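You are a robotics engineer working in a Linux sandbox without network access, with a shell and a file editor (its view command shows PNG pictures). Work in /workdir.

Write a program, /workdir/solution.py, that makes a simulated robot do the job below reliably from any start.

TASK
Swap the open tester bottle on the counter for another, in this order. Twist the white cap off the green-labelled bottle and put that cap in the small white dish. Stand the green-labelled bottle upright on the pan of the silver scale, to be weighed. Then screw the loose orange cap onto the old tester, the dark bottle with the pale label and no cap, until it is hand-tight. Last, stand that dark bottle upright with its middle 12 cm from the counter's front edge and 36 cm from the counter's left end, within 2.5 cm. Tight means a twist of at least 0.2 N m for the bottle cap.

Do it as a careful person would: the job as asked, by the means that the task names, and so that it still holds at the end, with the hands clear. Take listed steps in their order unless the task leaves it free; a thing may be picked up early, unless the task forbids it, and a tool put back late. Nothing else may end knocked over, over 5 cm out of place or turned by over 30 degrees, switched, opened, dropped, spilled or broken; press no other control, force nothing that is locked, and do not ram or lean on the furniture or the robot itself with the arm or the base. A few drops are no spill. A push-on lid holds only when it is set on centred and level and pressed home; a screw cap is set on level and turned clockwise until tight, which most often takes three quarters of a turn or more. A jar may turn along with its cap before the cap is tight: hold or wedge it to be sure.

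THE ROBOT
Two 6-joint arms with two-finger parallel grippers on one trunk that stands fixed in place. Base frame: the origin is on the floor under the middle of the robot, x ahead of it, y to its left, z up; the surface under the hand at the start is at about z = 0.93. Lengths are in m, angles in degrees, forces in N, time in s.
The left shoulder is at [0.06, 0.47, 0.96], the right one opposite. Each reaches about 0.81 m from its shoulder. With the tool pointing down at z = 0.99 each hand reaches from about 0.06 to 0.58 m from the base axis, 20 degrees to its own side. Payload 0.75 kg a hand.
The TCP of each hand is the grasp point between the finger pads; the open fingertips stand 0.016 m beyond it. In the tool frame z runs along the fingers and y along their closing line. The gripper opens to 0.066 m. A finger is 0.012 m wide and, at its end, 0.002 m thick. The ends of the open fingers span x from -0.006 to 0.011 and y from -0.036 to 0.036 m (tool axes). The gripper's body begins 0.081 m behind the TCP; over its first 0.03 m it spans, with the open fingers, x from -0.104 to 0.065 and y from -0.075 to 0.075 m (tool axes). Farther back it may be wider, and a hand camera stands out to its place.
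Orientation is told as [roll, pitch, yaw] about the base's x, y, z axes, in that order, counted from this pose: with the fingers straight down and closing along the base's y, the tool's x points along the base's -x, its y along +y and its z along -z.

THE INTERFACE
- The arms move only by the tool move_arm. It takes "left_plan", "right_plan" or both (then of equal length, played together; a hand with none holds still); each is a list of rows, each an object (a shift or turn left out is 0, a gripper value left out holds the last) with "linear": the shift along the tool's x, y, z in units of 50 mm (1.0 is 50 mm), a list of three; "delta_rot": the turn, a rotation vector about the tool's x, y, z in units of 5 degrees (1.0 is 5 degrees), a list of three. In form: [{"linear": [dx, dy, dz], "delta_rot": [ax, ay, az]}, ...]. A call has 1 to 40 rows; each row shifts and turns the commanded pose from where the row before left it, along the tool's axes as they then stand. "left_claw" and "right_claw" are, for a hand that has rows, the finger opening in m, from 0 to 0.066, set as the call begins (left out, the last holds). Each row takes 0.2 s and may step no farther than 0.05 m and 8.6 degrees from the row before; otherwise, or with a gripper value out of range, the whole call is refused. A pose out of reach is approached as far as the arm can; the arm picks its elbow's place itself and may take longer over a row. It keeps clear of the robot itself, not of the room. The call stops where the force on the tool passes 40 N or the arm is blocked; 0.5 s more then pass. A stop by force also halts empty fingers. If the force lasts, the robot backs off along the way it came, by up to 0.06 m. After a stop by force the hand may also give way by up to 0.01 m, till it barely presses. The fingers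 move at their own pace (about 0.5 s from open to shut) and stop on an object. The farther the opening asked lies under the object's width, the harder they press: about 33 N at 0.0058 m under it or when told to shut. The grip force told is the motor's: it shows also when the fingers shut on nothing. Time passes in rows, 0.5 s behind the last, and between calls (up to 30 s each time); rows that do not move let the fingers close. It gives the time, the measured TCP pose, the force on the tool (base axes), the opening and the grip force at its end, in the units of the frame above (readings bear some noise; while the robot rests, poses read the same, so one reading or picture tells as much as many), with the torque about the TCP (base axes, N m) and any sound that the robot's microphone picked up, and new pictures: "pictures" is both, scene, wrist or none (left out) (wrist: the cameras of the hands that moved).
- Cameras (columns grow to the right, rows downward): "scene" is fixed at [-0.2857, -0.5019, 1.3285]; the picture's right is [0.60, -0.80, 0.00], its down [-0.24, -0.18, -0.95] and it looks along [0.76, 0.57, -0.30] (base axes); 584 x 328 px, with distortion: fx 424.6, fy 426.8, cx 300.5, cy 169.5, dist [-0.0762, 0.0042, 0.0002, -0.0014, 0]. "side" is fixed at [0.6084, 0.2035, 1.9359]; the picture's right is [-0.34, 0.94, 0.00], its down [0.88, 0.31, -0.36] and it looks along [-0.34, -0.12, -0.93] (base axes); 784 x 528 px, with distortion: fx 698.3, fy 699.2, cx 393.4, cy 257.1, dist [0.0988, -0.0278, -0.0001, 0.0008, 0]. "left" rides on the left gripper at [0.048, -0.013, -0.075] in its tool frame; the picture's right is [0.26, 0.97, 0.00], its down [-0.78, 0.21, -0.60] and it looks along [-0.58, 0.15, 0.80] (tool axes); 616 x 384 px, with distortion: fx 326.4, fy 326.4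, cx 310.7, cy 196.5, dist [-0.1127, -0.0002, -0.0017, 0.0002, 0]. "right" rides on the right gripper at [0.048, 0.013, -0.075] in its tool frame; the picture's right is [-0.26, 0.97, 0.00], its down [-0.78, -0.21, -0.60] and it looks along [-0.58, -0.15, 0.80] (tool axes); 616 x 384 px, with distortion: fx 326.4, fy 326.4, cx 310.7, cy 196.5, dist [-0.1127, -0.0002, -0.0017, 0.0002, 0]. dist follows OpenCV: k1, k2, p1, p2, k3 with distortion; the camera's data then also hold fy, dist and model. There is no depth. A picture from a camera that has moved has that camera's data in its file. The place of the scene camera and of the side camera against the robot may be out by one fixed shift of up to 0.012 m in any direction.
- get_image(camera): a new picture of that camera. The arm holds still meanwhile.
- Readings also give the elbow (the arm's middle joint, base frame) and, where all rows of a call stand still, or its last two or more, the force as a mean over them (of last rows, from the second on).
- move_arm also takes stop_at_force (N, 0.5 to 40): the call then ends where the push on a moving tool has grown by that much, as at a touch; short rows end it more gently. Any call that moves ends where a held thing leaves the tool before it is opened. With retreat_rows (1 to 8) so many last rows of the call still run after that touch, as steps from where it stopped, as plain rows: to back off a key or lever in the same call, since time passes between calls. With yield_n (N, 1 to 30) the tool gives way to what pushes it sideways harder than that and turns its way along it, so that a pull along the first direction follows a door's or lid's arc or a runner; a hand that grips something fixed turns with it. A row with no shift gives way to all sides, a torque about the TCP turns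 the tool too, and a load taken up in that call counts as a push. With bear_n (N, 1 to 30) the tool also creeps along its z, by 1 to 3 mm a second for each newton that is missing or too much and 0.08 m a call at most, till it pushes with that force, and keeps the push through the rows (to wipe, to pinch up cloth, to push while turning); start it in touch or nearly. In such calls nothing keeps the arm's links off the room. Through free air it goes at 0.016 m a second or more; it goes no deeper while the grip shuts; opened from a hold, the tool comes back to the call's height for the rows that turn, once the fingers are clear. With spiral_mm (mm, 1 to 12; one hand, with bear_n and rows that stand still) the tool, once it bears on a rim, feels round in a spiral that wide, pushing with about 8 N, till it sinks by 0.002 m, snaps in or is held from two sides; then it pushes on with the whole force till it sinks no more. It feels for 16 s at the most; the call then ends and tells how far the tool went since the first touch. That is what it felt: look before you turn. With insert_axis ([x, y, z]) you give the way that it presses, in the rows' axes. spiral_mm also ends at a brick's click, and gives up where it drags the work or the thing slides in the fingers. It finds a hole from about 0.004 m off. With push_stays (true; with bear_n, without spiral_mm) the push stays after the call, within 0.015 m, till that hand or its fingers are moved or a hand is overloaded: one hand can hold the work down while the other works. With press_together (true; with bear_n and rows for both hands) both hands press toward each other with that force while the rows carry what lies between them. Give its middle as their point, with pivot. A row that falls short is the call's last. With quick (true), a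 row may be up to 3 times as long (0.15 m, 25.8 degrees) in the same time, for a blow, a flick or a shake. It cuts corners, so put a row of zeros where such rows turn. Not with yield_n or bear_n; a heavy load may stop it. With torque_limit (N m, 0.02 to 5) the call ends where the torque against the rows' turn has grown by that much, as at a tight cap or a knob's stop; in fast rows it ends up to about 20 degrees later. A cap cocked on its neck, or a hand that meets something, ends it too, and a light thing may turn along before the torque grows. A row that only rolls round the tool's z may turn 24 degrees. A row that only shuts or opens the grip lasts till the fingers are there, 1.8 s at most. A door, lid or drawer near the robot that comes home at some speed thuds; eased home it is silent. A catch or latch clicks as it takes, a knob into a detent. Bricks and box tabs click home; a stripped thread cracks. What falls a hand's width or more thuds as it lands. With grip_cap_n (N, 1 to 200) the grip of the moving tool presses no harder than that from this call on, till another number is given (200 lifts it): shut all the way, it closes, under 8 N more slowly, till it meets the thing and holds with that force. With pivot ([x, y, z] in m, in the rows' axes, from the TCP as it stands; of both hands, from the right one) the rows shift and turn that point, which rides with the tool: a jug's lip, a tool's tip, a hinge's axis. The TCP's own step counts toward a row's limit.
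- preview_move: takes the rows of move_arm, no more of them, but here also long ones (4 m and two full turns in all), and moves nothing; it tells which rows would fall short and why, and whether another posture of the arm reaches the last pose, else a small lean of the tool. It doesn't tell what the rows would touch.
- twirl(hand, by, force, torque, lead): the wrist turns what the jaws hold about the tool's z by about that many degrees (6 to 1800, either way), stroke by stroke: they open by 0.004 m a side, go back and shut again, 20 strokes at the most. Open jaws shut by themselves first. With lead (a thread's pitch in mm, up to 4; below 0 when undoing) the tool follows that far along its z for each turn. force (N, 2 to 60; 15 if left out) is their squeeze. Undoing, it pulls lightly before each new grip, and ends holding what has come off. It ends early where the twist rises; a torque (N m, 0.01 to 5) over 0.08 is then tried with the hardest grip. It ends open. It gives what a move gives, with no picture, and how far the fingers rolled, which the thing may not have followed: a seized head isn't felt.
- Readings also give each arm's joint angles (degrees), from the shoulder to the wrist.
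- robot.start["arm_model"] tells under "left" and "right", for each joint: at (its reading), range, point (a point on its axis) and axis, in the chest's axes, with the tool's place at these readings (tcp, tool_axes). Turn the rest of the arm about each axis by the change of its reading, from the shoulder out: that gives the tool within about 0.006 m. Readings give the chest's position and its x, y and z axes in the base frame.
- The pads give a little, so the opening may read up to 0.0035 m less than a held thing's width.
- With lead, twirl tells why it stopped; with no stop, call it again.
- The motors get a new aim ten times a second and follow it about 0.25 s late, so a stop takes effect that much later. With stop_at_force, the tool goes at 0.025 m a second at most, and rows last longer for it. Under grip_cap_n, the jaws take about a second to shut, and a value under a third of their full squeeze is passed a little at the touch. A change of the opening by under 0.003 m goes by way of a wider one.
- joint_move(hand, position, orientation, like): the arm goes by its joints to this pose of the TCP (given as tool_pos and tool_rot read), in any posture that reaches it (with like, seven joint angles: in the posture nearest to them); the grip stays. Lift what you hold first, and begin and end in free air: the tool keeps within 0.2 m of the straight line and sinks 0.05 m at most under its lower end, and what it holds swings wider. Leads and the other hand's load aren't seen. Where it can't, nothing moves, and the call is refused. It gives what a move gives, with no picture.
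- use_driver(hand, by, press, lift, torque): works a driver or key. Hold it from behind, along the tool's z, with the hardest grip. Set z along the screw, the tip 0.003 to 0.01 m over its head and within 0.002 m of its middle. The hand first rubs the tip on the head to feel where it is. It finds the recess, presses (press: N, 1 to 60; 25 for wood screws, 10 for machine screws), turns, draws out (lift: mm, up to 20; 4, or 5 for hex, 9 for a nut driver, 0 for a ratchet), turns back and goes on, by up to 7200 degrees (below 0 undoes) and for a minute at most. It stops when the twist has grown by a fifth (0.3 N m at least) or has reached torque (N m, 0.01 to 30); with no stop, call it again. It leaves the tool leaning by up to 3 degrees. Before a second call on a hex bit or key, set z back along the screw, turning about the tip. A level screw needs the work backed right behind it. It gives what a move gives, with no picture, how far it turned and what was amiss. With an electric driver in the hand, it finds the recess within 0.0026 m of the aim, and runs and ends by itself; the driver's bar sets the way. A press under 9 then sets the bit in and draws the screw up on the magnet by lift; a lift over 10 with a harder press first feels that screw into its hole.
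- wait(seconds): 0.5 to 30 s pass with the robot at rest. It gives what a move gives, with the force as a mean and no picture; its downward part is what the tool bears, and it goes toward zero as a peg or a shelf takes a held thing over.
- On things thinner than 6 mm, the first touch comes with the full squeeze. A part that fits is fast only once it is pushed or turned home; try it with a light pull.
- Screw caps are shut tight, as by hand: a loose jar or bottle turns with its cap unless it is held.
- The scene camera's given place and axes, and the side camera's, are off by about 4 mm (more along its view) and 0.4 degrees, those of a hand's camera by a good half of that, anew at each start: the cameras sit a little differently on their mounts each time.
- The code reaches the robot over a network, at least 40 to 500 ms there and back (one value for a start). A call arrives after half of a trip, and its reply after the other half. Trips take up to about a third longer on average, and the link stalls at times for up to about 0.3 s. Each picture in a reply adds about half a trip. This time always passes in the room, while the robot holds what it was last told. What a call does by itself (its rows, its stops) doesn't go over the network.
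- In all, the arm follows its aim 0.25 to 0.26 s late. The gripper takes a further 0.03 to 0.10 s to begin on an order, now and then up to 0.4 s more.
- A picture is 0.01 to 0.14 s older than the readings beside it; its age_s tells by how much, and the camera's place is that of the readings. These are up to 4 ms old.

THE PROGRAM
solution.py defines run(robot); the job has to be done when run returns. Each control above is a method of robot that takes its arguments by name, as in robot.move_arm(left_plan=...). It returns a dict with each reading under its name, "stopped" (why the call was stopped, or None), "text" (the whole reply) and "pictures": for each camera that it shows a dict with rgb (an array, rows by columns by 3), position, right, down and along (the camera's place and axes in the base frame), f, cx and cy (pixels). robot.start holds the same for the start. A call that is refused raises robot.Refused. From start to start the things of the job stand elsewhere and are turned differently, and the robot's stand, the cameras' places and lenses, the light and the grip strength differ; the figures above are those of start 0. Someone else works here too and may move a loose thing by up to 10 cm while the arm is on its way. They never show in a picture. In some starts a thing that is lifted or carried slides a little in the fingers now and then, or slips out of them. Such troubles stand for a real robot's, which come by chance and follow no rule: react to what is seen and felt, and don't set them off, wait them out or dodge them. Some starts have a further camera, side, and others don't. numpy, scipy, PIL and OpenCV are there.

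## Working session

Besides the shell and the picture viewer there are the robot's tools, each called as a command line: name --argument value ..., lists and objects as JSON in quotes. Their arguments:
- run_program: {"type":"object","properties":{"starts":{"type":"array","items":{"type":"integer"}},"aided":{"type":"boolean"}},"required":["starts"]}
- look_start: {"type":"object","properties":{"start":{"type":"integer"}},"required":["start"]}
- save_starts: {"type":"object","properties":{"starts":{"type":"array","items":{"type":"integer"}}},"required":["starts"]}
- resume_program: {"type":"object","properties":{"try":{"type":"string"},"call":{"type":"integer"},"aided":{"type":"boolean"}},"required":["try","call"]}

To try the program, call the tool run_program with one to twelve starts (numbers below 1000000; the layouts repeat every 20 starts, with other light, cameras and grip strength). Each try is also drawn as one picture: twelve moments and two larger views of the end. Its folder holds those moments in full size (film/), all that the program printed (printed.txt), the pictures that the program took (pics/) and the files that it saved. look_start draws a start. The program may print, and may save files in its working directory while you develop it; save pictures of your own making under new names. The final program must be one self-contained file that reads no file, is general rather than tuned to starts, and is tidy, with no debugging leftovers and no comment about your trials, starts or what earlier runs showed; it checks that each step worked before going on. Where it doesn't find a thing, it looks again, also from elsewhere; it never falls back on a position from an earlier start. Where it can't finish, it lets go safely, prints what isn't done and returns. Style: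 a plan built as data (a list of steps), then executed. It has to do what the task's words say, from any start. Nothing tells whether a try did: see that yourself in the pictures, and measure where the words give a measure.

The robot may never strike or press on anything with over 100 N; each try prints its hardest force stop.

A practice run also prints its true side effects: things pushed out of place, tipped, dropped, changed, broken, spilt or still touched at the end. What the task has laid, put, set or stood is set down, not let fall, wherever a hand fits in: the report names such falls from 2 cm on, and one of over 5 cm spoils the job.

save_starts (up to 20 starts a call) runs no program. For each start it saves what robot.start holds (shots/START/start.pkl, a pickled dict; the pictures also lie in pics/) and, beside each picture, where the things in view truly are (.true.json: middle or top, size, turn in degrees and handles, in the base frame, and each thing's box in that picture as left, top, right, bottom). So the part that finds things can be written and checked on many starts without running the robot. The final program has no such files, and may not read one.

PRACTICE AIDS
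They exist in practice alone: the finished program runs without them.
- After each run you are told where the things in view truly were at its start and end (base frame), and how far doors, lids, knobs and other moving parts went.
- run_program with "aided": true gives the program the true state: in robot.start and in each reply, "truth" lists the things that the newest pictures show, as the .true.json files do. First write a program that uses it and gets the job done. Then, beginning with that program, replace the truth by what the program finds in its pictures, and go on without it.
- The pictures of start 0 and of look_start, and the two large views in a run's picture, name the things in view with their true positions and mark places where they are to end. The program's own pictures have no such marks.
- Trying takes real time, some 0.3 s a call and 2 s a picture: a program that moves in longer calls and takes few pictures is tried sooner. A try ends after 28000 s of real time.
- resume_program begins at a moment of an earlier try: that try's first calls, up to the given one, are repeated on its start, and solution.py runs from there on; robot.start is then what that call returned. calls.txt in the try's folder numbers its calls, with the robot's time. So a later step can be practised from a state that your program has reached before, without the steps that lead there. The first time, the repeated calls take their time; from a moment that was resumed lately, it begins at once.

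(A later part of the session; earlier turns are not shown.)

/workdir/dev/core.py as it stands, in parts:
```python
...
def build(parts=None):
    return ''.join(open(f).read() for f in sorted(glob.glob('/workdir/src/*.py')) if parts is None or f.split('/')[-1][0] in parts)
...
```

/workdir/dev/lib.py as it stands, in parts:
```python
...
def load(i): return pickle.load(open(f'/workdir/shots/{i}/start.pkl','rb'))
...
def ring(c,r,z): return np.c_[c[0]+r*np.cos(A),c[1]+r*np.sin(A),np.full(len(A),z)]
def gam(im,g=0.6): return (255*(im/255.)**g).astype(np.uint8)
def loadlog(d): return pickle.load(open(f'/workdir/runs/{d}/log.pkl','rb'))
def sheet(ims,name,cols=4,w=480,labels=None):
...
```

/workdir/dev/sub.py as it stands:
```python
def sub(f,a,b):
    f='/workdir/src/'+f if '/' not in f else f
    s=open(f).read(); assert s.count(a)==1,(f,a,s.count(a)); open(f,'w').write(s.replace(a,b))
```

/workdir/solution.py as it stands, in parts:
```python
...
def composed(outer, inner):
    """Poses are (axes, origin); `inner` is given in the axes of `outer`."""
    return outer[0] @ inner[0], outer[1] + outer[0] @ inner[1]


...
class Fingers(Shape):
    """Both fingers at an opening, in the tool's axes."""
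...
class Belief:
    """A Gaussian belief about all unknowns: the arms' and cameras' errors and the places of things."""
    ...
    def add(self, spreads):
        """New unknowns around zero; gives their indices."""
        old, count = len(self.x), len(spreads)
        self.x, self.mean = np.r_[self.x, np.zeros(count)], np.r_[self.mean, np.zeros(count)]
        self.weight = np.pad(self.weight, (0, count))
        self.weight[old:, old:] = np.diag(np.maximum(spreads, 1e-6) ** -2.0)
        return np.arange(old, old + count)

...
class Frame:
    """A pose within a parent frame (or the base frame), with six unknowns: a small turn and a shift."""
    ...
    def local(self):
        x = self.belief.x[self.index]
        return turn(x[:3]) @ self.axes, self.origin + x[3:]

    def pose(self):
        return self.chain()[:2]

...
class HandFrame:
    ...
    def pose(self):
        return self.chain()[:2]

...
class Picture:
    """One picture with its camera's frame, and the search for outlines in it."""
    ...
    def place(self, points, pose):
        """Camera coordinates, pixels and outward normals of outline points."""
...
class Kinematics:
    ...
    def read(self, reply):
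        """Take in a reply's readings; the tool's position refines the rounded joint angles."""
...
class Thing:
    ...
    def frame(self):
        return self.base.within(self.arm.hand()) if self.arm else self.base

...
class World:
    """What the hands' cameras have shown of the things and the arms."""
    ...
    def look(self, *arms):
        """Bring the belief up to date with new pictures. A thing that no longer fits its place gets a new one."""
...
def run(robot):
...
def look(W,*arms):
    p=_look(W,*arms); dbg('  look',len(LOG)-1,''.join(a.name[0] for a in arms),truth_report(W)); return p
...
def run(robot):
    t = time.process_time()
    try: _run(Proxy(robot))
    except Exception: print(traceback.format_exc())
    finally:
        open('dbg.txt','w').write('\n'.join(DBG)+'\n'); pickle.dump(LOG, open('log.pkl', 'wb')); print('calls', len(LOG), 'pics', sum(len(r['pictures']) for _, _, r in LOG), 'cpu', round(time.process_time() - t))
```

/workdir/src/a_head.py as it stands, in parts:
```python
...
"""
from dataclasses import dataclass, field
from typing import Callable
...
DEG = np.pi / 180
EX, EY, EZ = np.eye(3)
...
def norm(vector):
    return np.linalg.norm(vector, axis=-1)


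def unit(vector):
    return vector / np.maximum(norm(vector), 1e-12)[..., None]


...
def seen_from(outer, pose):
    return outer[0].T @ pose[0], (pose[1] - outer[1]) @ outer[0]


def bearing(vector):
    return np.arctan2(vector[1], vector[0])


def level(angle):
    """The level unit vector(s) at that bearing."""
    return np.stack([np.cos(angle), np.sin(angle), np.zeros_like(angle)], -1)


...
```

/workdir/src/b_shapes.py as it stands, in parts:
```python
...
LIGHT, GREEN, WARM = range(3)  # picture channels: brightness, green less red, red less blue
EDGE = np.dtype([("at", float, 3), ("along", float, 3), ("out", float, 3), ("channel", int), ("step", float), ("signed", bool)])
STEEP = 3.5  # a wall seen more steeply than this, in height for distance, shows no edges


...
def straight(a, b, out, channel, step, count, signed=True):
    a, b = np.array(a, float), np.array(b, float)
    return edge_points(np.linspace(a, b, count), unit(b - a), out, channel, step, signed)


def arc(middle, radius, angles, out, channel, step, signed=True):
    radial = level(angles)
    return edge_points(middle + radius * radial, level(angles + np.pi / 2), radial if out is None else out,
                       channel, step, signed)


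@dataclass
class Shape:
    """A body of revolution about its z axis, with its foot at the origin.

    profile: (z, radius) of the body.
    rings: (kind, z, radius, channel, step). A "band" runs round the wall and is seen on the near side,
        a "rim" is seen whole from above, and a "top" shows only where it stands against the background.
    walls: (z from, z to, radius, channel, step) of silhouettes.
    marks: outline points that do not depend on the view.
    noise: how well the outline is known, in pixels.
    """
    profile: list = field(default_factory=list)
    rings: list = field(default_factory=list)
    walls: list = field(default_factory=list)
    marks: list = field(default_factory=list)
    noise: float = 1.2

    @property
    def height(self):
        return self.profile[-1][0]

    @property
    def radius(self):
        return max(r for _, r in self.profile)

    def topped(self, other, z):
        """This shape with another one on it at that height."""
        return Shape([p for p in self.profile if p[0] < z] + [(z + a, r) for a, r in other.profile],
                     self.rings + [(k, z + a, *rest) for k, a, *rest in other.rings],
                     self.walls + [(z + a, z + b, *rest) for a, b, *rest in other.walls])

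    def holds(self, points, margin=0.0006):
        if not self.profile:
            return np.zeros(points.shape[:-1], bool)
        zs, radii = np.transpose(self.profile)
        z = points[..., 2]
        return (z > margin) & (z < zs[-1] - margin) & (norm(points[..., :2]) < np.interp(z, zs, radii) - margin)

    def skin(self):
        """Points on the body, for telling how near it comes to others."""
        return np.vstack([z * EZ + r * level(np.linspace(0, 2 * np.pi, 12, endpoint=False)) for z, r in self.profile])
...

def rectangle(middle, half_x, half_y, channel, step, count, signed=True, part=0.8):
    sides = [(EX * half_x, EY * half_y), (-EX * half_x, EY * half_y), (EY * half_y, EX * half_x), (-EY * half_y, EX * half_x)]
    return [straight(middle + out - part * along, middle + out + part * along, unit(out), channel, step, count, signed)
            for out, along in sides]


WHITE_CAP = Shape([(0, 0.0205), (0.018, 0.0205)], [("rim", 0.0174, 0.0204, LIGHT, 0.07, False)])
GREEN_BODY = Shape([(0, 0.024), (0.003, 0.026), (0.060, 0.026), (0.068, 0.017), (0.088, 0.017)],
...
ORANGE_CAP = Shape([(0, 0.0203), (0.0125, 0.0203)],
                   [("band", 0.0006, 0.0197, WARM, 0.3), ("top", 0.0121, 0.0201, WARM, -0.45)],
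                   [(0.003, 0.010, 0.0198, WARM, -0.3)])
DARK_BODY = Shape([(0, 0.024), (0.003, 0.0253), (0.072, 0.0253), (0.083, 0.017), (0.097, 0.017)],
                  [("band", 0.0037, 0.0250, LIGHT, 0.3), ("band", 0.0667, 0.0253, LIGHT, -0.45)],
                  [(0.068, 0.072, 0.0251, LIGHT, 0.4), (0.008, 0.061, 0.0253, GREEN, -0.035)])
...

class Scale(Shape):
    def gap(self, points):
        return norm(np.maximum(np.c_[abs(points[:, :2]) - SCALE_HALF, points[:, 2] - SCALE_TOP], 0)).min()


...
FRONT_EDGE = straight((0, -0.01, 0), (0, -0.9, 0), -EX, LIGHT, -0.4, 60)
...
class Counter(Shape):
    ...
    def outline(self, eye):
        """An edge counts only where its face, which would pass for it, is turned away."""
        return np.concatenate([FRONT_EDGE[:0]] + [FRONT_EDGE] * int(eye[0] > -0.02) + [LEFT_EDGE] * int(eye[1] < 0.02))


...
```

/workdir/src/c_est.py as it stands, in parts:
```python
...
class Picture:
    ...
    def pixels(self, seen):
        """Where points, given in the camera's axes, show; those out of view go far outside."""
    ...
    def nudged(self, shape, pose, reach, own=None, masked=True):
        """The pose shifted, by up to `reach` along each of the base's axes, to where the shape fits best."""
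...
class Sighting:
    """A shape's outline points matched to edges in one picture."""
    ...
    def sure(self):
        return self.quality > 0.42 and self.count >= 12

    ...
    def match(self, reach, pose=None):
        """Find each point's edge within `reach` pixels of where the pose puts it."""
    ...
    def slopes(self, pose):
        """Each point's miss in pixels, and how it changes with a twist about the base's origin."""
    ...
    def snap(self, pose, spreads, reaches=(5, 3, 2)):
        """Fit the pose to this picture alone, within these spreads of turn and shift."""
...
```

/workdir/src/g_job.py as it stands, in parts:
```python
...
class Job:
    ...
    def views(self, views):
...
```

View /workdir/v/a.png

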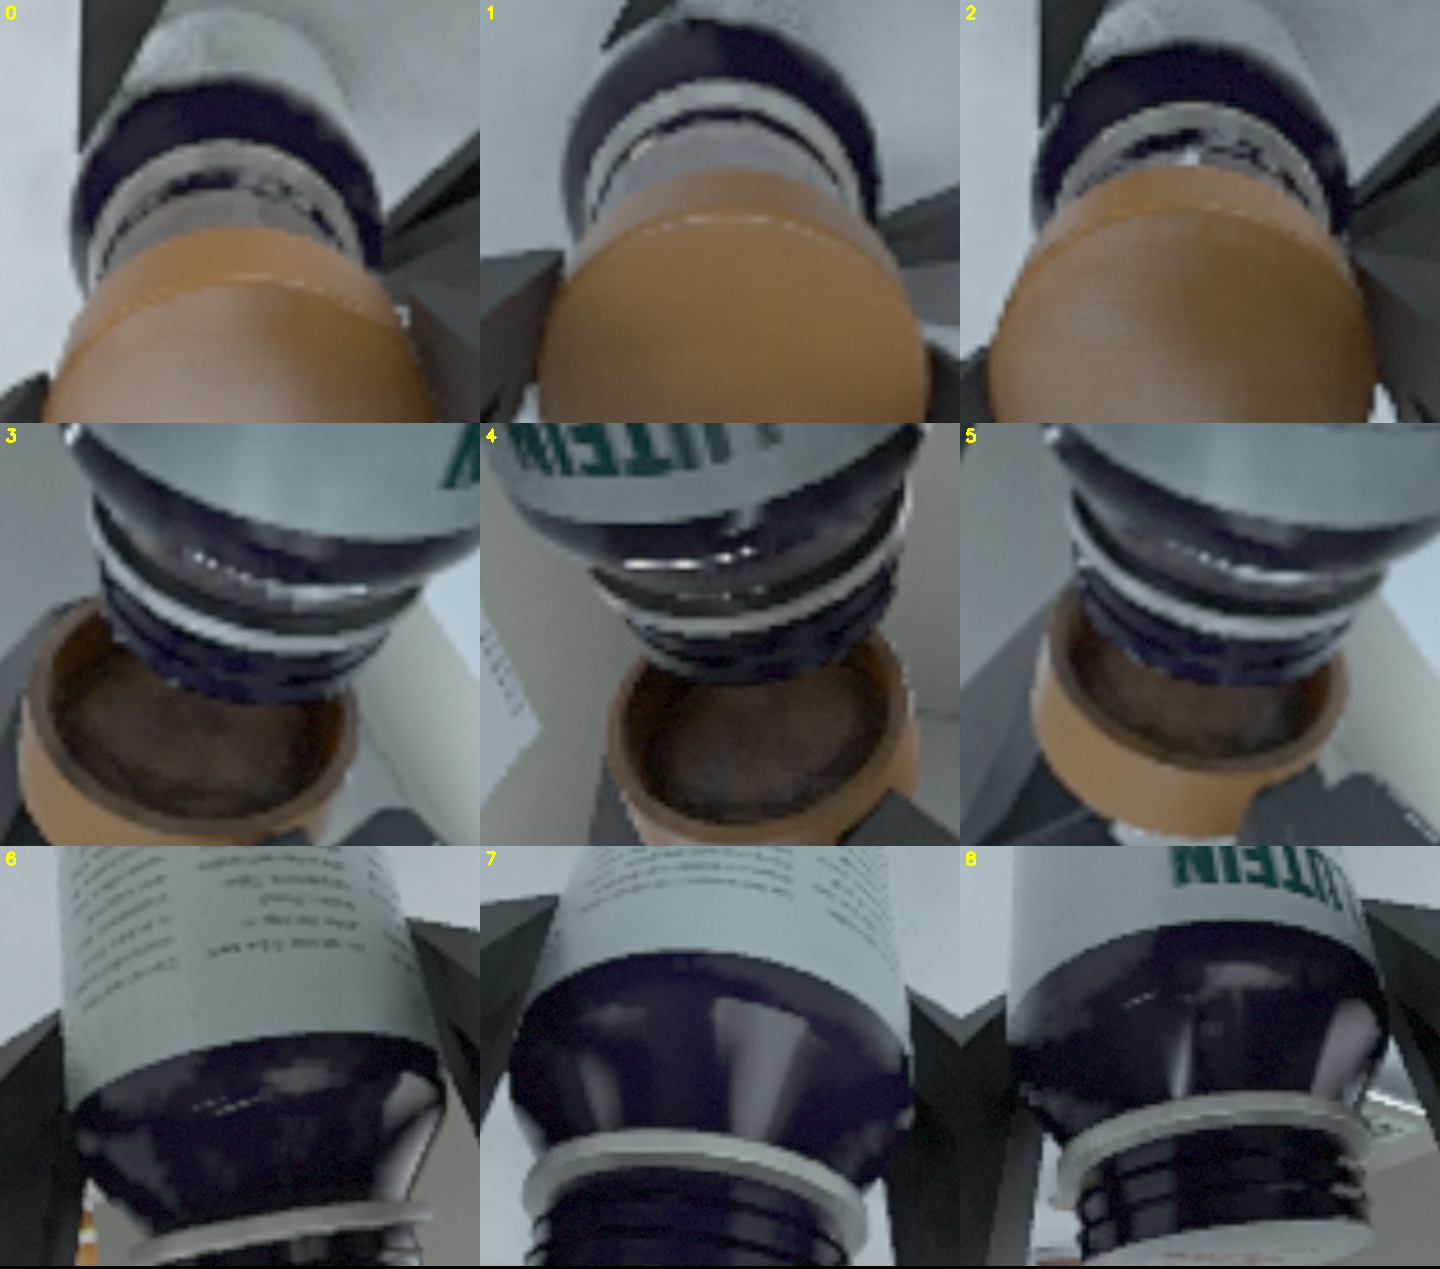

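```bash
cd /workdir; cat > /tmp/z.py <<'E'
import sys;sys.path.insert(0,'/workdir/dev')
import lib,numpy as np
for s,a,rg in (7,'right',list(range(161,172))+[178,184,200,220,243]),(2,'left',list(range(42,56))+[70,76,77,78,79,80,81,82,83]):
    L=lib.loadlog(f'011_start{s}')
    for i in rg:
        n,k,r=L[i]; p=k.get(a+'_plan'); print(s,i,r['t'],np.array(r[a+'_tool_pos']),r[a+'_joint angles'],r[a+'_gripper_width'],None if not p else (len(p),np.round(np.sum([x['linear'] for x in p],0)*50,1)))
E
python3 /tmp/z.py
```

```text
7 161 315.9 [0.29   0.062  0.9943] [66.3, 18.3, 0.0, 110.5, -2.3, -26.2, 2.5] 0.0661 (1, array([0, 0, 0]))
7 162 317.1 [0.2897 0.0592 0.9943] [66.0, 18.0, 0.0, 111.2, -3.3, -27.0, 3.8] 0.0661 (2, array([-17.5,   0.8,  -8.5]))
7 163 318.1 [0.2891 0.0581 0.9964] [66.0, 17.7, 0.0, 111.5, -3.3, -27.0, 3.8] 0.0661 (2, array([-1.3,  0.2, -1.5]))
7 164 319.3 [0.3031 0.089  0.9895] [66.3, 23.4, 0.0, 103.3, -1.9, -24.3, 3.2] 0.0661 (3, array([11.8, -0.4, 42.6]))
7 165 320.1 [0.3031 0.0892 0.9897] [66.3, 23.4, 0.0, 103.2, -1.9, -24.3, 3.2] 0.0661 (1, array([0, 0, 0]))
7 166 321.4 [0.3149 0.1216 0.9828] [66.4, 29.5, 0.0, 94.3, -2.2, -21.6, 2.3] 0.0661 (3, array([-1.4,  0.6, 33.8]))
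7 167 322.4 [0.3145 0.1197 0.9808] [66.3, 29.5, 0.0, 94.9, -2.7, -22.3, 2.9] 0.0661 (2, array([-15.9,  -2.8,  -8.8]))
7 168 323.4 [0.3167 0.1187 0.9831] [66.3, 29.2, 0.0, 94.8, -1.3, -21.7, 2.1] 0.0661 (2, array([-7.8, -1.3,  1.8]))
7 169 324.8 [0.3168 0.119  0.984 ] [66.3, 29.1, 0.0, 94.7, -1.2, -21.7, 2.2] 0.0496 (3, array([0, 0, 0]))
7 170 328.6 [0.3171 0.1192 0.9861] [66.3, 29.0, 0.0, 94.6, -1.2, -21.7, 2.3] 0.0496 None
7 171 329.4 [0.3171 0.1192 0.9865] [66.3, 29.0, 0.0, 94.6, -1.2, -21.7, 2.3] 0.0496 None
7 178 343.4 [0.3171 0.1197 0.9909] [66.3, 28.7, 0.0, 94.5, -1.3, -21.8, 2.3] 0.0496 None
7 184 350.6 [0.3163 0.1196 0.9909] [66.3, 28.6, 0.0, 94.5, -1.3, -21.6, 2.3] 0.0496 (1, array([0, 0, 0]))
7 200 374.5 [0.3181 0.1188 0.9927] [66.2, 28.5, 0.0, 94.5, -1.3, -21.5, 1.4] 0.0496 None
7 220 405.8 [0.32   0.1179 0.9962] [66.0, 28.2, 0.0, 94.5, -1.1, -21.5, 1.6] 0.0496 None
7 243 442.7 [0.3184 0.1187 0.999 ] [66.2, 28.0, 0.0, 94.4, -1.1, -21.6, 1.9] 0.0496 None
2 42 108.0 [ 0.2891 -0.0471  0.9934] [65.9, 16.5, 0.0, 114.0, -1.4, -28.1, 3.9] 0.0659 (1, array([0, 0, 0]))
2 43 109.8 [ 0.2981 -0.0416  0.9949] [64.8, 16.2, 0.0, 114.4, -1.6, -28.7, 4.1] 0.0659 (2, array([-24.9,   9.3,  -8.2]))
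2 44 111.2 [ 0.296  -0.0413  0.9961] [65.0, 15.9, 0.0, 114.6, -1.0, -28.3, 4.0] 0.0659 (2, array([ 1.5, -4.6, -0.8]))
2 45 112.9 [ 0.3088 -0.0747  0.9906] [65.2, 21.9, 0.0, 106.2, -1.4, -26.4, 3.8] 0.0659 (3, array([10.5, -0.3, 44.1]))
2 46 114.1 [ 0.3088 -0.075   0.9908] [65.2, 22.0, 0.0, 106.1, -1.4, -26.4, 3.8] 0.0659 (1, array([0, 0, 0]))
2 47 116.1 [ 0.3267 -0.1043  0.985 ] [64.9, 27.7, 0.0, 97.4, -1.2, -23.4, 3.3] 0.0659 (3, array([-1.6,  5.1, 33.4]))
2 48 117.5 [ 0.3248 -0.1033  0.9827] [65.0, 27.6, 0.0, 97.8, -1.9, -23.3, 4.2] 0.0659 (2, array([-15.4,  -4.5,  -9.3]))
2 49 118.9 [ 0.3235 -0.1033  0.9846] [65.2, 27.4, 0.0, 98.0, -1.0, -23.6, 3.4] 0.0659 (2, array([-3.4, -0.6, -0.2]))
2 50 120.9 [ 0.3224 -0.1037  0.985 ] [65.3, 27.3, 0.0, 98.0, -1.2, -23.6, 3.7] 0.0508 (3, array([0, 0, 0]))
2 51 127.5 [ 0.3222 -0.1032  0.9865] [65.3, 27.1, 0.0, 98.2, -1.2, -23.7, 3.7] 0.0508 None
2 52 128.7 [ 0.3221 -0.1031  0.9867] [65.3, 27.1, 0.0, 98.2, -1.2, -23.7, 3.7] 0.0508 None
2 53 130.7 [ 0.3221 -0.103   0.9869] [65.3, 27.0, 0.0, 98.2, -1.2, -23.7, 3.7] 0.0508 None
2 54 131.9 [ 0.3222 -0.103   0.9872] [65.3, 27.0, 0.0, 98.2, -1.2, -23.7, 3.7] 0.0508 None
2 55 133.9 [ 0.3219 -0.1031  0.9878] [65.3, 27.0, 0.0, 98.2, -1.2, -23.8, 3.7] 0.0508 None
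2 70 167.3 [ 0.3229 -0.1022  0.9935] [65.1, 26.5, 0.0, 98.2, -1.2, -23.9, 3.6] 0.0508 None
2 76 181.6 [ 0.3214 -0.1028  0.9949] [65.3, 26.4, 0.0, 98.2, -1.3, -23.9, 3.6] 0.0508 None
2 77 183.0 [ 0.3216 -0.1029  0.995 ] [65.3, 26.3, 0.0, 98.2, -1.3, -23.9, 3.6] 0.0508 None
2 78 184.6 [ 0.3217 -0.1029  0.9951] [65.3, 26.3, 0.0, 98.2, -1.3, -23.9, 3.6] 0.0508 None
2 79 186.4 [ 0.3218 -0.1027  0.995 ] [65.3, 26.3, 0.0, 98.3, -1.3, -23.9, 3.7] 0.0508 None
2 80 190.2 [ 0.3209 -0.1026  0.9933] [65.3, 26.4, 0.0, 98.3, -1.3, -23.7, 3.7] 0.0508 None
2 81 192.0 [ 0.3209 -0.1026  0.9934] [65.3, 26.4, 0.0, 98.3, -1.3, -23.7, 3.7] 0.0508 None
2 82 195.8 [ 0.3212 -0.1027  0.994 ] [65.3, 26.3, 0.0, 98.3, -1.3, -23.7, 3.7] 0.0508 None
2 83 197.3 [ 0.3213 -0.1027  0.9942] [65.3, 26.3, 0.0, 98.3, -1.3, -23.7, 3.7] 0.0508 None
```

```bash
cd /workdir; cat > dev/dump.py <<'E'
"""dump.py RUN...: every look with the belief after it -> runs/RUN/looks.pkl"""
import sys;sys.path.insert(0,'/workdir/dev')
import lib,os,types,pickle,numpy as np,io,contextlib
def dump(d):
    L=lib.loadlog(d); src=open(f'/workdir/runs/{d}/solution.py').read()
    m=types.ModuleType('sol'); sys.modules['sol']=m; exec(compile(src,'sol','exec'),m.__dict__)
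    class Done(BaseException): pass
    class R:
        start=L[0][2]; i=0
        class Refused(Exception): pass
        def __getattr__(s,n):
            def f(**k):
                R.i+=1
                if R.i>=len(L): raise Done
                return L[R.i][2]
            return f
    out=[]; look=m.World.look
    names={id(v):k for k,v in m.__dict__.items() if isinstance(v,m.Shape)}
    def looked(W,*arms):
        before={t.name:t.pose() for t in W.things}; cams=[m.composed(a.pose(),a.camera.local()) for a in arms]
        P=look(W,*arms)
        for a,p,c in zip(arms,P,cams):
            out.append(dict(run=d,i=R.i,arm=a.name,shot=L[R.i][2]['pictures'][a.name],cam=p.frame.pose(),cam0=c,clear=p.clear>.5,truth=L[R.i][2].get('truth'),
              hands=[(x.opening,x.pose()) for x in W.arms if x is not a],hand=a.pose(),opening=a.opening,
              things=[(t.name,names.get(id(t.shape)),t.pose(),t.arm and t.arm.name,before.get(t.name)) for t in W.things]))
        return P
    m.World.look=looked; os.chdir('/tmp'); m.pickle=types.SimpleNamespace(dump=lambda *a:0)
    try:
        with contextlib.redirect_stdout(io.StringIO()): m.run(R())
    except Done: pass
    pickle.dump(out,open(f'/workdir/runs/{d}/looks.pkl','wb')); print(d,len(out))
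if __name__=='__main__':
    for d in sys.argv[1:]: dump(d)
E
cat > dev/off.py <<'E'
import sys;sys.path.insert(0,'/workdir/dev')
import core,pickle,glob,types,numpy as np,lib,cv2
m=types.ModuleType('cur'); sys.modules['cur']=m; exec(compile(core.build(),'cur','exec'),m.__dict__)
def looks(pat):
    for f in sorted(glob.glob(f'/workdir/runs/{pat}/looks.pkl')): yield from pickle.load(open(f,'rb'))
def picture(k,cam='cam'):
    B=m.Belief(); p=m.Picture(k['shot'],m.Frame(B,*k[cam],B.add([0]*6))); p.clear=k['clear'].astype(np.float32)
    p.solids=[(n,getattr(m,s),po) for n,s,po,_,_ in k['things'] if s]+[('hand',m.Fingers(o),po) for o,po in k['hands']]
    return p
def draw(p,S,z=2,crop=None):
    im=cv2.resize(lib.gam(p.rgb,.65),None,fx=z,fy=z,interpolation=cv2.INTER_CUBIC); U=[]
    for s in S:
        if not len(s.points): continue
        u=p.place(s.points,s.pose)[1]; U.append(u); off=abs(((s.edges-u)*s.normals).sum(1))
        for a,w,o in zip(u,s.strength,off): cv2.circle(im,tuple(int(round(a*16)) for a in (a+.5)*z-.5),30,(255,255,0) if not w else (255,0,0) if o<1.6 else (0,255,255),-1,cv2.LINE_AA,4)
    if crop and U:
        c=np.vstack(U); c=(c.min(0)+c.max(0))/2; x=int(np.clip(c[0]-crop,0,p.rgb.shape[1]-2*crop)); y=int(np.clip(c[1]-crop,0,p.rgb.shape[0]-2*crop)); im=im[y*z:(y+2*crop)*z,x*z:(x+2*crop)*z]
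    return im
E
time (python3 dev/dump.py 011_start0 011_start1 011_start2 & python3 dev/dump.py 011_start4 011_start6 011_start7; wait); cat dev/core.py
```

```text
011_start0 38
011_start1 41
011_start2 25
011_start4 46
011_start6 24
011_start7 41
import glob,sys,types
def build(parts=None):
    return ''.join(open(f).read() for f in sorted(glob.glob('/workdir/src/*.py')) if parts is None or f.split('/')[-1][0] in parts)
def mod(parts=None):
    src=build(parts); open('/workdir/dev/_m.py','w').write(src); sys.modules.pop('_m',None); sys.dont_write_bytecode=True
    import _m; return _m
real	1m5.814s
user	2m6.569s
sys	0m1.493s
```

```bash
cd /workdir; cat > dev/cal.py <<'E'
from off import *
from scipy.optimize import least_squares
m.STEEP=30
def calib(name,shapes,profile,rings,walls,fixed,maxd=.2,rounds=3,show=()):
    V=[]
    for k in looks('011*'):
        for n,s,po,held,_ in k['things']:
            if n==name and s in shapes and m.norm(po[1]+m.EZ*profile[-1][0]*.7-k['cam'][1])<maxd: V.append([k,picture(k),po])
    R=[list(r) for r in rings]
    def feats(pic,po):
        eye=(pic.frame.pose()[1]-po[1])@po[0]; out=[]
        for j,(kind,z,r,ch,st,when) in enumerate(R):
            e=np.degrees(np.arctan2(eye[2]-z,m.norm(eye[:2])-r))
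            if when[0]<=e<=when[1]: out.append((j,m.Shape(profile,[(kind,z,r,ch,st)])))
        if eye[2]-profile[-1][0]<2*m.norm(eye[:2]): out.append((-1,m.Shape(profile,[],walls)))
        return out
    for it in range(rounds):
        H=np.eye(2*len(R))*1/.002**2; g=np.zeros(2*len(R)); stats={j:[] for j in range(len(R))}
        for j in fixed: H[2*j,2*j]=H[2*j+1,2*j+1]=1e12
        for v in V:
            k,pic,po=v; F=feats(pic,po)
            sh=m.Shape(profile,[r for _,s in F for r in s.rings],[w for _,s in F for w in s.walls])
            S=m.Sighting(pic,sh,name).snap(pic.nudged(sh,po,[.002]*3,name) if it==0 else po,[.02]*3+[.003]*3,(7,5,4))
            if S.count<18: continue
            po=v[2]=S.pose; J=[];res=[];W=[]
            for j,s in F:
                t=m.Sighting(pic,s,name).match(4,po)
                if not len(t.points): continue
                ms,sl=t.slopes(po); sl[:,:3]-=np.cross(po[1],sl[:,3:]); G=np.zeros((len(ms),2*len(R)))
                if j>=0:
                    G[:,2*j]=sl[:,3:]@po[0][:,2]; G[:,2*j+1]=(sl[:,3:]*(m.unit(t.points['at']*[1,1,0])@po[0].T)).sum(1)
                    stats[j].append((t.strength.mean(),np.median(abs(ms))))
                J.append(np.hstack([sl,G])); res.append(ms); W.append(t.strength/(1+(ms/1.5)**2))
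            J=np.vstack(J);res=np.hstack(res);W=np.hstack(W); A=J.T@(J*W[:,None]); b=-J.T@(res*W); A[:6,:6]+=np.diag(np.array([.02]*3+[.003]*3)**-2.)
            K=A[6:,:6]@np.linalg.inv(A[:6,:6]); H+=A[6:,6:]-K@A[:6,6:]; g+=b[6:]-K@b[:6]
        d=np.linalg.solve(H,g)
        for j,r in enumerate(R): r[1]+=d[2*j]; r[2]+=d[2*j+1]
    sd=np.sqrt(np.diag(np.linalg.inv(H)))
    for j,r in enumerate(R): print(r[0],round(r[1],4),round(r[2],4),r[3:],'sd',(sd[2*j:2*j+2]*1e3).round(2),'n',len(stats[j]),np.percentile(stats[j],[20,50],axis=0).T.round(2).tolist() if stats[j] else '')
if __name__=='__main__':
    L=m.LIGHT
    calib('dark bottle',['DARK_OPEN'],m.DARK_BODY.profile,[('band',.0667,.0253,L,-.45,(-90,60)),('band',.0037,.025,L,.3,(-90,70)),('band',.084,.0197,L,.35,(-90,60)),('band',.086,.0197,L,-.35,(-90,0)),
      ('band',.087,.0175,L,-.35,(10,60)),('band',.097,.0172,L,.45,(10,60)),('top',.097,.0172,L,-.2,(10,90)),
      ('band',.0667,.0253,L,-.45,(60,90)),('band',.084,.0197,L,.35,(60,90)),('band',.087,.0175,L,-.35,(60,90)),('band',.097,.0172,L,.45,(60,90)),('band',.097,.0172,L,.15,(-90,0))],m.DARK_BODY.walls,[0],.25,5)
    W=m.WARM
    calib('orange cap',['ORANGE_CAP'],m.ORANGE_CAP.profile,[('band',.0006,.0197,W,.3,(0,90)),('top',.0121,.0201,W,-.3,(0,90)),('band',.0003,.0199,W,.15,(-90,0)),('band',.0121,.0201,W,-.3,(-90,0))],m.ORANGE_CAP.walls,[1],.2,4)
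E
cd dev; time python3 cal.py
```

```text
band 0.0667 0.0253 [0, -0.45, (-90, 60)] sd [0. 0.] n 52 [[0.69, 0.86], [0.21, 0.29]]
band 0.005 0.0252 [0, 0.3, (-90, 70)] sd [0.12 0.14] n 48 [[0.07, 0.45], [0.25, 0.58]]
band 0.0838 0.0196 [0, 0.35, (-90, 60)] sd [0.04 0.04] n 50 [[0.97, 0.98], [0.18, 0.27]]
band 0.0859 0.0198 [0, -0.35, (-90, 0)] sd [0.08 0.08] n 28 [[0.76, 0.81], [0.31, 0.39]]
band 0.0862 0.0169 [0, -0.35, (10, 60)] sd [0.09 0.08] n 21 [[0.92, 0.97], [0.2, 0.27]]
band 0.0964 0.0172 [0, 0.45, (10, 60)] sd [0.09 0.08] n 20 [[0.88, 0.97], [0.15, 0.26]]
top 0.0966 0.0172 [0, -0.2, (10, 90)] sd [0.15 0.09] n 21 [[0.39, 0.71], [0.21, 0.42]]
band 0.0655 0.0248 [0, -0.45, (60, 90)] sd [0.51 0.14] n 11 [[0.58, 0.61], [0.42, 0.51]]
band 0.0842 0.0199 [0, 0.35, (60, 90)] sd [0.7  0.13] n 10 [[0.87, 0.96], [0.13, 0.17]]
band 0.0895 0.0179 [0, -0.35, (60, 90)] sd [1.19 0.26] n 4 [[0.26, 0.46], [0.46, 0.51]]
band 0.0963 0.0172 [0, 0.45, (60, 90)] sd [1.05 0.24] n 4 [[0.44, 0.54], [0.38, 0.61]]
band 0.0966 0.0166 [0, 0.15, (-90, 0)] sd [0.09 0.08] n 27 [[0.49, 0.94], [0.28, 0.4]]
band 0.0008 0.02 [2, 0.3, (0, 90)] sd [0.25 0.07] n 45 [[0.55, 0.65], [0.15, 0.22]]
top 0.0121 0.0201 [2, -0.3, (0, 90)] sd [0. 0.] n 45 [[0.59, 0.87], [0.1, 0.16]]
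band 0.0 0.0193 [2, 0.15, (-90, 0)] sd [0.82 0.14] n 11 [[0.71, 0.79], [0.23, 0.32]]
band 0.0117 0.0195 [2, -0.3, (-90, 0)] sd [0.86 0.14] n 11 [[0.7, 0.81], [0.14, 0.18]]
real	0m10.636s
user	0m9.595s
sys	0m1.236s
```

```bash
cd /workdir; python3 - <<'E'
s=open('src/b_shapes.py').read()
a=s.index('@dataclass\nclass Shape:'); b=s.index('def rectangle(')
s=s[:a]+'''@dataclass
class Ring:
    """An edge round a body's axis, which shows from between two elevations (degrees).

    Of a "near" ring the side toward the eye shows, and its step is counted upward. Of a "far" one the
    other side shows, of a "whole" one both, and their steps are counted outward.
    """
    part: str
    z: float
    radius: float
    channel: int
    step: float
    views: tuple = (-90, STEEP)
    signed: bool = True

    def outline(self, eye):
        facing, distance = bearing(eye), norm(eye[:2])
        half = np.arccos(min(self.radius / distance, 1))
        if not self.views[0] <= np.degrees(np.arctan2(eye[2] - self.z, max(distance - self.radius, 0))) <= self.views[1]:
            return NO_EDGE
        middle, span, count, out = {"near": (0, 0.85 * half, 14, EZ), "far": (np.pi, 0.93 * (np.pi - half), 20, None),
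                                    "whole": (np.pi, 0.97 * np.pi, 26 + int(self.radius / 0.002), None)}[self.part]
        angles = facing + middle + np.linspace(-span, span, count)
        return arc(self.z * EZ, self.radius, angles, out, self.channel, self.step, self.signed)


@dataclass
class Shape:
    """A body of revolution about its z axis, with its foot at the origin.

    profile: (z, radius) of the body.
    walls: (z from, z to, radius, channel, step) of silhouettes.
    marks: outline points that do not depend on the view.
    noise: how well the outline is known, in pixels.
    """
    profile: list = field(default_factory=list)
    rings: list = field(default_factory=list)
    walls: list = field(default_factory=list)
    marks: list = field(default_factory=list)
    noise: float = 1.2

    @property
    def height(self):
        return self.profile[-1][0]

    @property
    def radius(self):
        return max(r for _, r in self.profile)

    def topped(self, other, z):
        """This shape with another one on it at that height."""
        return Shape([p for p in self.profile if p[0] < z] + [(z + a, r) for a, r in other.profile],
                     self.rings + [replace(ring, z=ring.z + z) for ring in other.rings],
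                     self.walls + [(z + a, z + b, *rest) for a, b, *rest in other.walls])

    def holds(self, points, margin=0.0006):
        if not self.profile:
            return np.zeros(points.shape[:-1], bool)
        zs, radii = np.transpose(self.profile)
        z = points[..., 2]
        return (z > margin) & (z < zs[-1] - margin) & (norm(points[..., :2]) < np.interp(z, zs, radii) - margin)

    def skin(self):
        """Points on the body, for telling how near it comes to others."""
        return np.vstack([z * EZ + r * level(np.linspace(0, 2 * np.pi, 12, endpoint=False)) for z, r in self.profile])

    def gap(self, points):
        """How far the nearest of these points is from the body."""
        zs = np.linspace(0, self.height, 12)
        beside = np.maximum(norm(points[:, None, :2]) - np.interp(zs, *np.transpose(self.profile)), 0)
        return np.hypot(beside, points[:, 2:] - zs).min()

    def outline(self, eye):
        """The outline seen from `eye`, both in the shape's own axes."""
        parts, distance = [NO_EDGE, *self.marks] + [ring.outline(eye) for ring in self.rings], norm(eye[:2])
        for low, high, radius, channel, step in self.walls:
            if distance > radius and np.arctan2(eye[2] - high, distance - radius) < STEEP * DEG:
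                count = 2 + int((high - low) / 0.005)
                parts += [straight(radius * side + low * EZ, radius * side + high * EZ, side, channel, step, count)
                          for side in level(bearing(eye) + np.array([-1, 1]) * np.arccos(radius / distance))]
        return np.concatenate(parts)


'''+s[b:]
a=s.index('WHITE_CAP = Shape'); b=s.index('class Scale(Shape)')
s=s[:a]+'''BELOW, ABOVE, OVERHEAD = (-90, 0), (8, STEEP), (STEEP, 90)

WHITE_CAP = Shape([(0, 0.0205), (0.018, 0.0205)], [Ring("whole", 0.0174, 0.0204, LIGHT, 0.07, (8, 90), signed=False)])
GREEN_BODY = Shape([(0, 0.024), (0.003, 0.026), (0.060, 0.026), (0.068, 0.017), (0.088, 0.017)],
                   [Ring("near", 0.0033, 0.0257, GREEN, 0.13), Ring("near", 0.0575, 0.0256, GREEN, -0.15)],
                   [(0.006, 0.054, 0.026, GREEN, -0.09)])
WHITE_CAP_Z = 0.074
GREEN_CAPPED = GREEN_BODY.topped(WHITE_CAP, WHITE_CAP_Z)

ORANGE_CAP = Shape([(0, 0.0203), (0.0125, 0.0203)],
                   [Ring("near", 0.0008, 0.0200, WARM, 0.22, ABOVE), Ring("far", 0.0121, 0.0201, WARM, -0.27, ABOVE),
                    Ring("whole", 0.0121, 0.0201, WARM, -0.22, OVERHEAD),
                    Ring("near", 0.0, 0.0195, WARM, 0.13, BELOW), Ring("near", 0.0119, 0.0197, WARM, -0.25, BELOW)],
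                   [(0.003, 0.010, 0.0200, WARM, -0.22)])
# The dark bottle: its label's two edges and the white flange under its thread; open, the flange's top and the pale seal.
DARK_BODY = Shape([(0, 0.024), (0.003, 0.0253), (0.072, 0.0253), (0.083, 0.017), (0.097, 0.017)],
                  [Ring("near", 0.0045, 0.0251, LIGHT, 0.3), Ring("near", 0.0667, 0.0253, LIGHT, -0.4, (-90, 82)),
                   Ring("near", 0.0838, 0.0197, LIGHT, 0.35, (-90, 82)), Ring("near", 0.0859, 0.0198, LIGHT, -0.28, BELOW)],
                  [(0.068, 0.072, 0.0251, LIGHT, 0.4), (0.008, 0.061, 0.0253, GREEN, -0.035)])
DARK_OPEN = Shape(DARK_BODY.profile,
                  DARK_BODY.rings + [Ring("near", 0.0862, 0.0169, LIGHT, -0.35, (8, 65)), Ring("near", 0.0964, 0.0172, LIGHT, 0.35, (8, 82)),
                                     Ring("far", 0.0966, 0.0172, LIGHT, -0.15, (8, 90)), Ring("near", 0.0966, 0.0166, LIGHT, 0.12, BELOW)],
                  DARK_BODY.walls)
ORANGE_CAP_Z = 0.0885
DARK_CAPPED = DARK_BODY.topped(ORANGE_CAP, ORANGE_CAP_Z)


class Bowl(Shape):
    def holds(self, points, margin=0.0006):
        """What lies in it is in plain view."""
        return np.zeros(points.shape[:-1], bool)


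DISH = Bowl([(0, 0.028), (0.012, 0.040), (0.034, 0.0495)], [Ring("whole", 0.034, 0.0495, WARM, -0.04, (8, 90))], noise=3.5)
DISH_FLOOR = 0.007


'''+s[b:]
s=s.replace('''STEEP = 3.5  # a wall seen more steeply than this, in height for distance, shows no edges
''','''NO_EDGE = np.zeros(0, EDGE)
STEEP = 74  # degrees: a wall seen from higher up than this shows no edges
''').replace("[FRONT_EDGE[:0]] +","[NO_EDGE] +")
open('src/b_shapes.py','w').write(s)
import sys; sys.path.insert(0,'dev')
from sub import sub
sub('a_head.py','dataclass, field','dataclass, field, replace')
sub('c_est.py','self.count >= 12','self.count >= 16')
E
cat > dev/q.py <<'E'
"""quality of sightings in the logged looks, from the belief before the look"""
from off import *
import collections
def sight(p,n,sh,po,held):
    return m.Sighting(p,sh,n).snap(p.nudged(sh,po,[.005]*3 if held else [.012,.012,.005],n),m.ROUGH)
if __name__=='__main__':
    T=collections.defaultdict(list); bad=[]
    for k in looks(sys.argv[1]):
        p=picture(k)
        for n,s,po,held,_ in k['things']:
            if not s or len(sys.argv)>2 and not n.startswith(sys.argv[2]): continue
            S=sight(p,n,getattr(m,s),po,held); d=m.norm(po[1]-k['cam'][1])
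            if S.shown<22: continue
            top=m.EZ*(S.shape.height if S.shape.profile else 0)*.7; dev=m.norm((m.seen_from(k['cam'],(m.UPRIGHT,S.pose[1]+S.pose[0]@top))[1]-m.seen_from(k['cam'],(m.UPRIGHT,po[1]+po[0]@top))[1]))
            key=(s,'own' if held==k['arm'] else 'other' if held else 'near' if d<.25 else 'far'); T[key].append((S.quality,dev*1e3 if S.sure else 0,S.sure))
            if d<.25 and (not S.sure or dev>.004): bad.append((k['run'][-7:],k['i'],k['arm'][0],s,round(S.quality,2),S.count,S.shown,round(dev*1e3),p,S))
    for key in sorted(T):
        a=np.array(T[key]); print(key,len(a),'sure',int(a[:,2].sum()),'q',np.percentile(a[:,0],[0,10,50]).round(2),'dev',np.percentile(a[:,1],[50,90,100]).round(1))
    for b in bad[:24]: print(*b[:8])
    if bad: lib.sheet([draw(b[8],[b[9]],2,130) for b in bad[:12]],'a',4,380,[f'{b[0][-2:]} {b[1]} {b[3]}' for b in bad])
E
cd dev; time python3 q.py '011*'
```

```text
('DARK_CAPPED', 'far') 3 sure 3 q [0.74 0.75 0.8 ] dev [1.9 2.4 2.5]
('DARK_CAPPED', 'own') 3 sure 3 q [0.64 0.65 0.67] dev [2.3 3.5 3.8]
('DARK_OPEN', 'far') 54 sure 44 q [0.2  0.32 0.72] dev [1.6 3.9 5.1]
('DARK_OPEN', 'near') 33 sure 32 q [0.1  0.65 0.77] dev [1.1 2.3 2.5]
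('DARK_OPEN', 'other') 16 sure 14 q [0.31 0.41 0.67] dev [4.2 6.8 7.5]
('DARK_OPEN', 'own') 16 sure 16 q [0.59 0.62 0.66] dev [0.9 3.3 3.4]
('DISH', 'far') 55 sure 36 q [0.05 0.35 0.7 ] dev [1.4 4.6 7.2]
('DISH', 'near') 9 sure 9 q [0.71 0.72 0.81] dev [2.6 4.2 6.6]
('GREEN_BODY', 'far') 28 sure 15 q [0.   0.   0.61] dev [0.5 2.  2.9]
('GREEN_BODY', 'near') 11 sure 10 q [0.   0.46 0.59] dev [0.4 1.4 2.1]
('GREEN_BODY', 'other') 1 sure 1 q [0.5 0.5 0.5] dev [0.9 0.9 0.9]
('GREEN_BODY', 'own') 5 sure 3 q [0.34 0.35 0.6 ] dev [0.1 0.2 0.2]
('GREEN_CAPPED', 'near') 30 sure 30 q [0.51 0.58 0.69] dev [0.5 0.9 1.3]
('GREEN_CAPPED', 'other') 12 sure 12 q [0.65 0.69 0.74] dev [0.5 1.1 1.2]
('GREEN_CAPPED', 'own') 6 sure 6 q [0.52 0.56 0.63] dev [0.2 0.3 0.4]
('ORANGE_CAP', 'far') 49 sure 33 q [0.   0.   0.78] dev [ 0.5  4.1 13.2]
('ORANGE_CAP', 'near') 28 sure 28 q [0.6  0.77 0.81] dev [0.5 2.5 3.5]
('ORANGE_CAP', 'other') 12 sure 12 q [0.5  0.57 0.65] dev [2.9 5.7 6.3]
('ORANGE_CAP', 'own') 15 sure 15 q [0.52 0.53 0.65] dev [0.7 3.7 3.9]
('SCALE', 'far') 50 sure 39 q [0.24 0.35 0.78] dev [ 1.4  6.4 14.5]
('WHITE_CAP', 'far') 10 sure 10 q [0.88 0.9  0.9 ] dev [1.3 2.5 2.7]
('WHITE_CAP', 'near') 4 sure 4 q [0.82 0.85 0.9 ] dev [0.7 1.3 1.4]
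('WHITE_CAP', 'own') 45 sure 45 q [0.6  0.67 0.73] dev [0.5 1.6 2.4]
_start1 90 l GREEN_BODY 0.36 19 27 1
_start1 102 r DARK_OPEN 0.1 11 102 9
_start1 154 r DARK_OPEN 0.49 19 33 7
_start1 156 r DARK_OPEN 0.69 27 28 6
_start1 156 l ORANGE_CAP 0.58 18 25 4
_start1 158 r DARK_OPEN 0.5 19 22 7
_start1 158 l ORANGE_CAP 0.6 21 30 6
_start1 162 r DARK_OPEN 0.67 25 25 5
_start1 162 l ORANGE_CAP 0.64 24 31 6
_start1 164 r DARK_OPEN 0.6 34 41 7
_start1 166 r DARK_OPEN 0.67 26 28 7
_start1 166 l ORANGE_CAP 0.56 21 30 5
_start2 138 l GREEN_BODY 0.34 16 25 4
_start7 86 r DISH 0.71 20 23 7
_start7 107 l GREEN_BODY 0.0 0 34 0
_start7 178 l DARK_OPEN 0.81 28 30 6
_start7 180 l DARK_OPEN 0.68 24 28 6
_start7 180 r ORANGE_CAP 0.5 17 26 6
_start7 182 l DARK_OPEN 0.31 10 26 7
_start7 184 l DARK_OPEN 0.32 10 25 5
real	0m15.639s
user	0m15.492s
sys	0m0.492s
```

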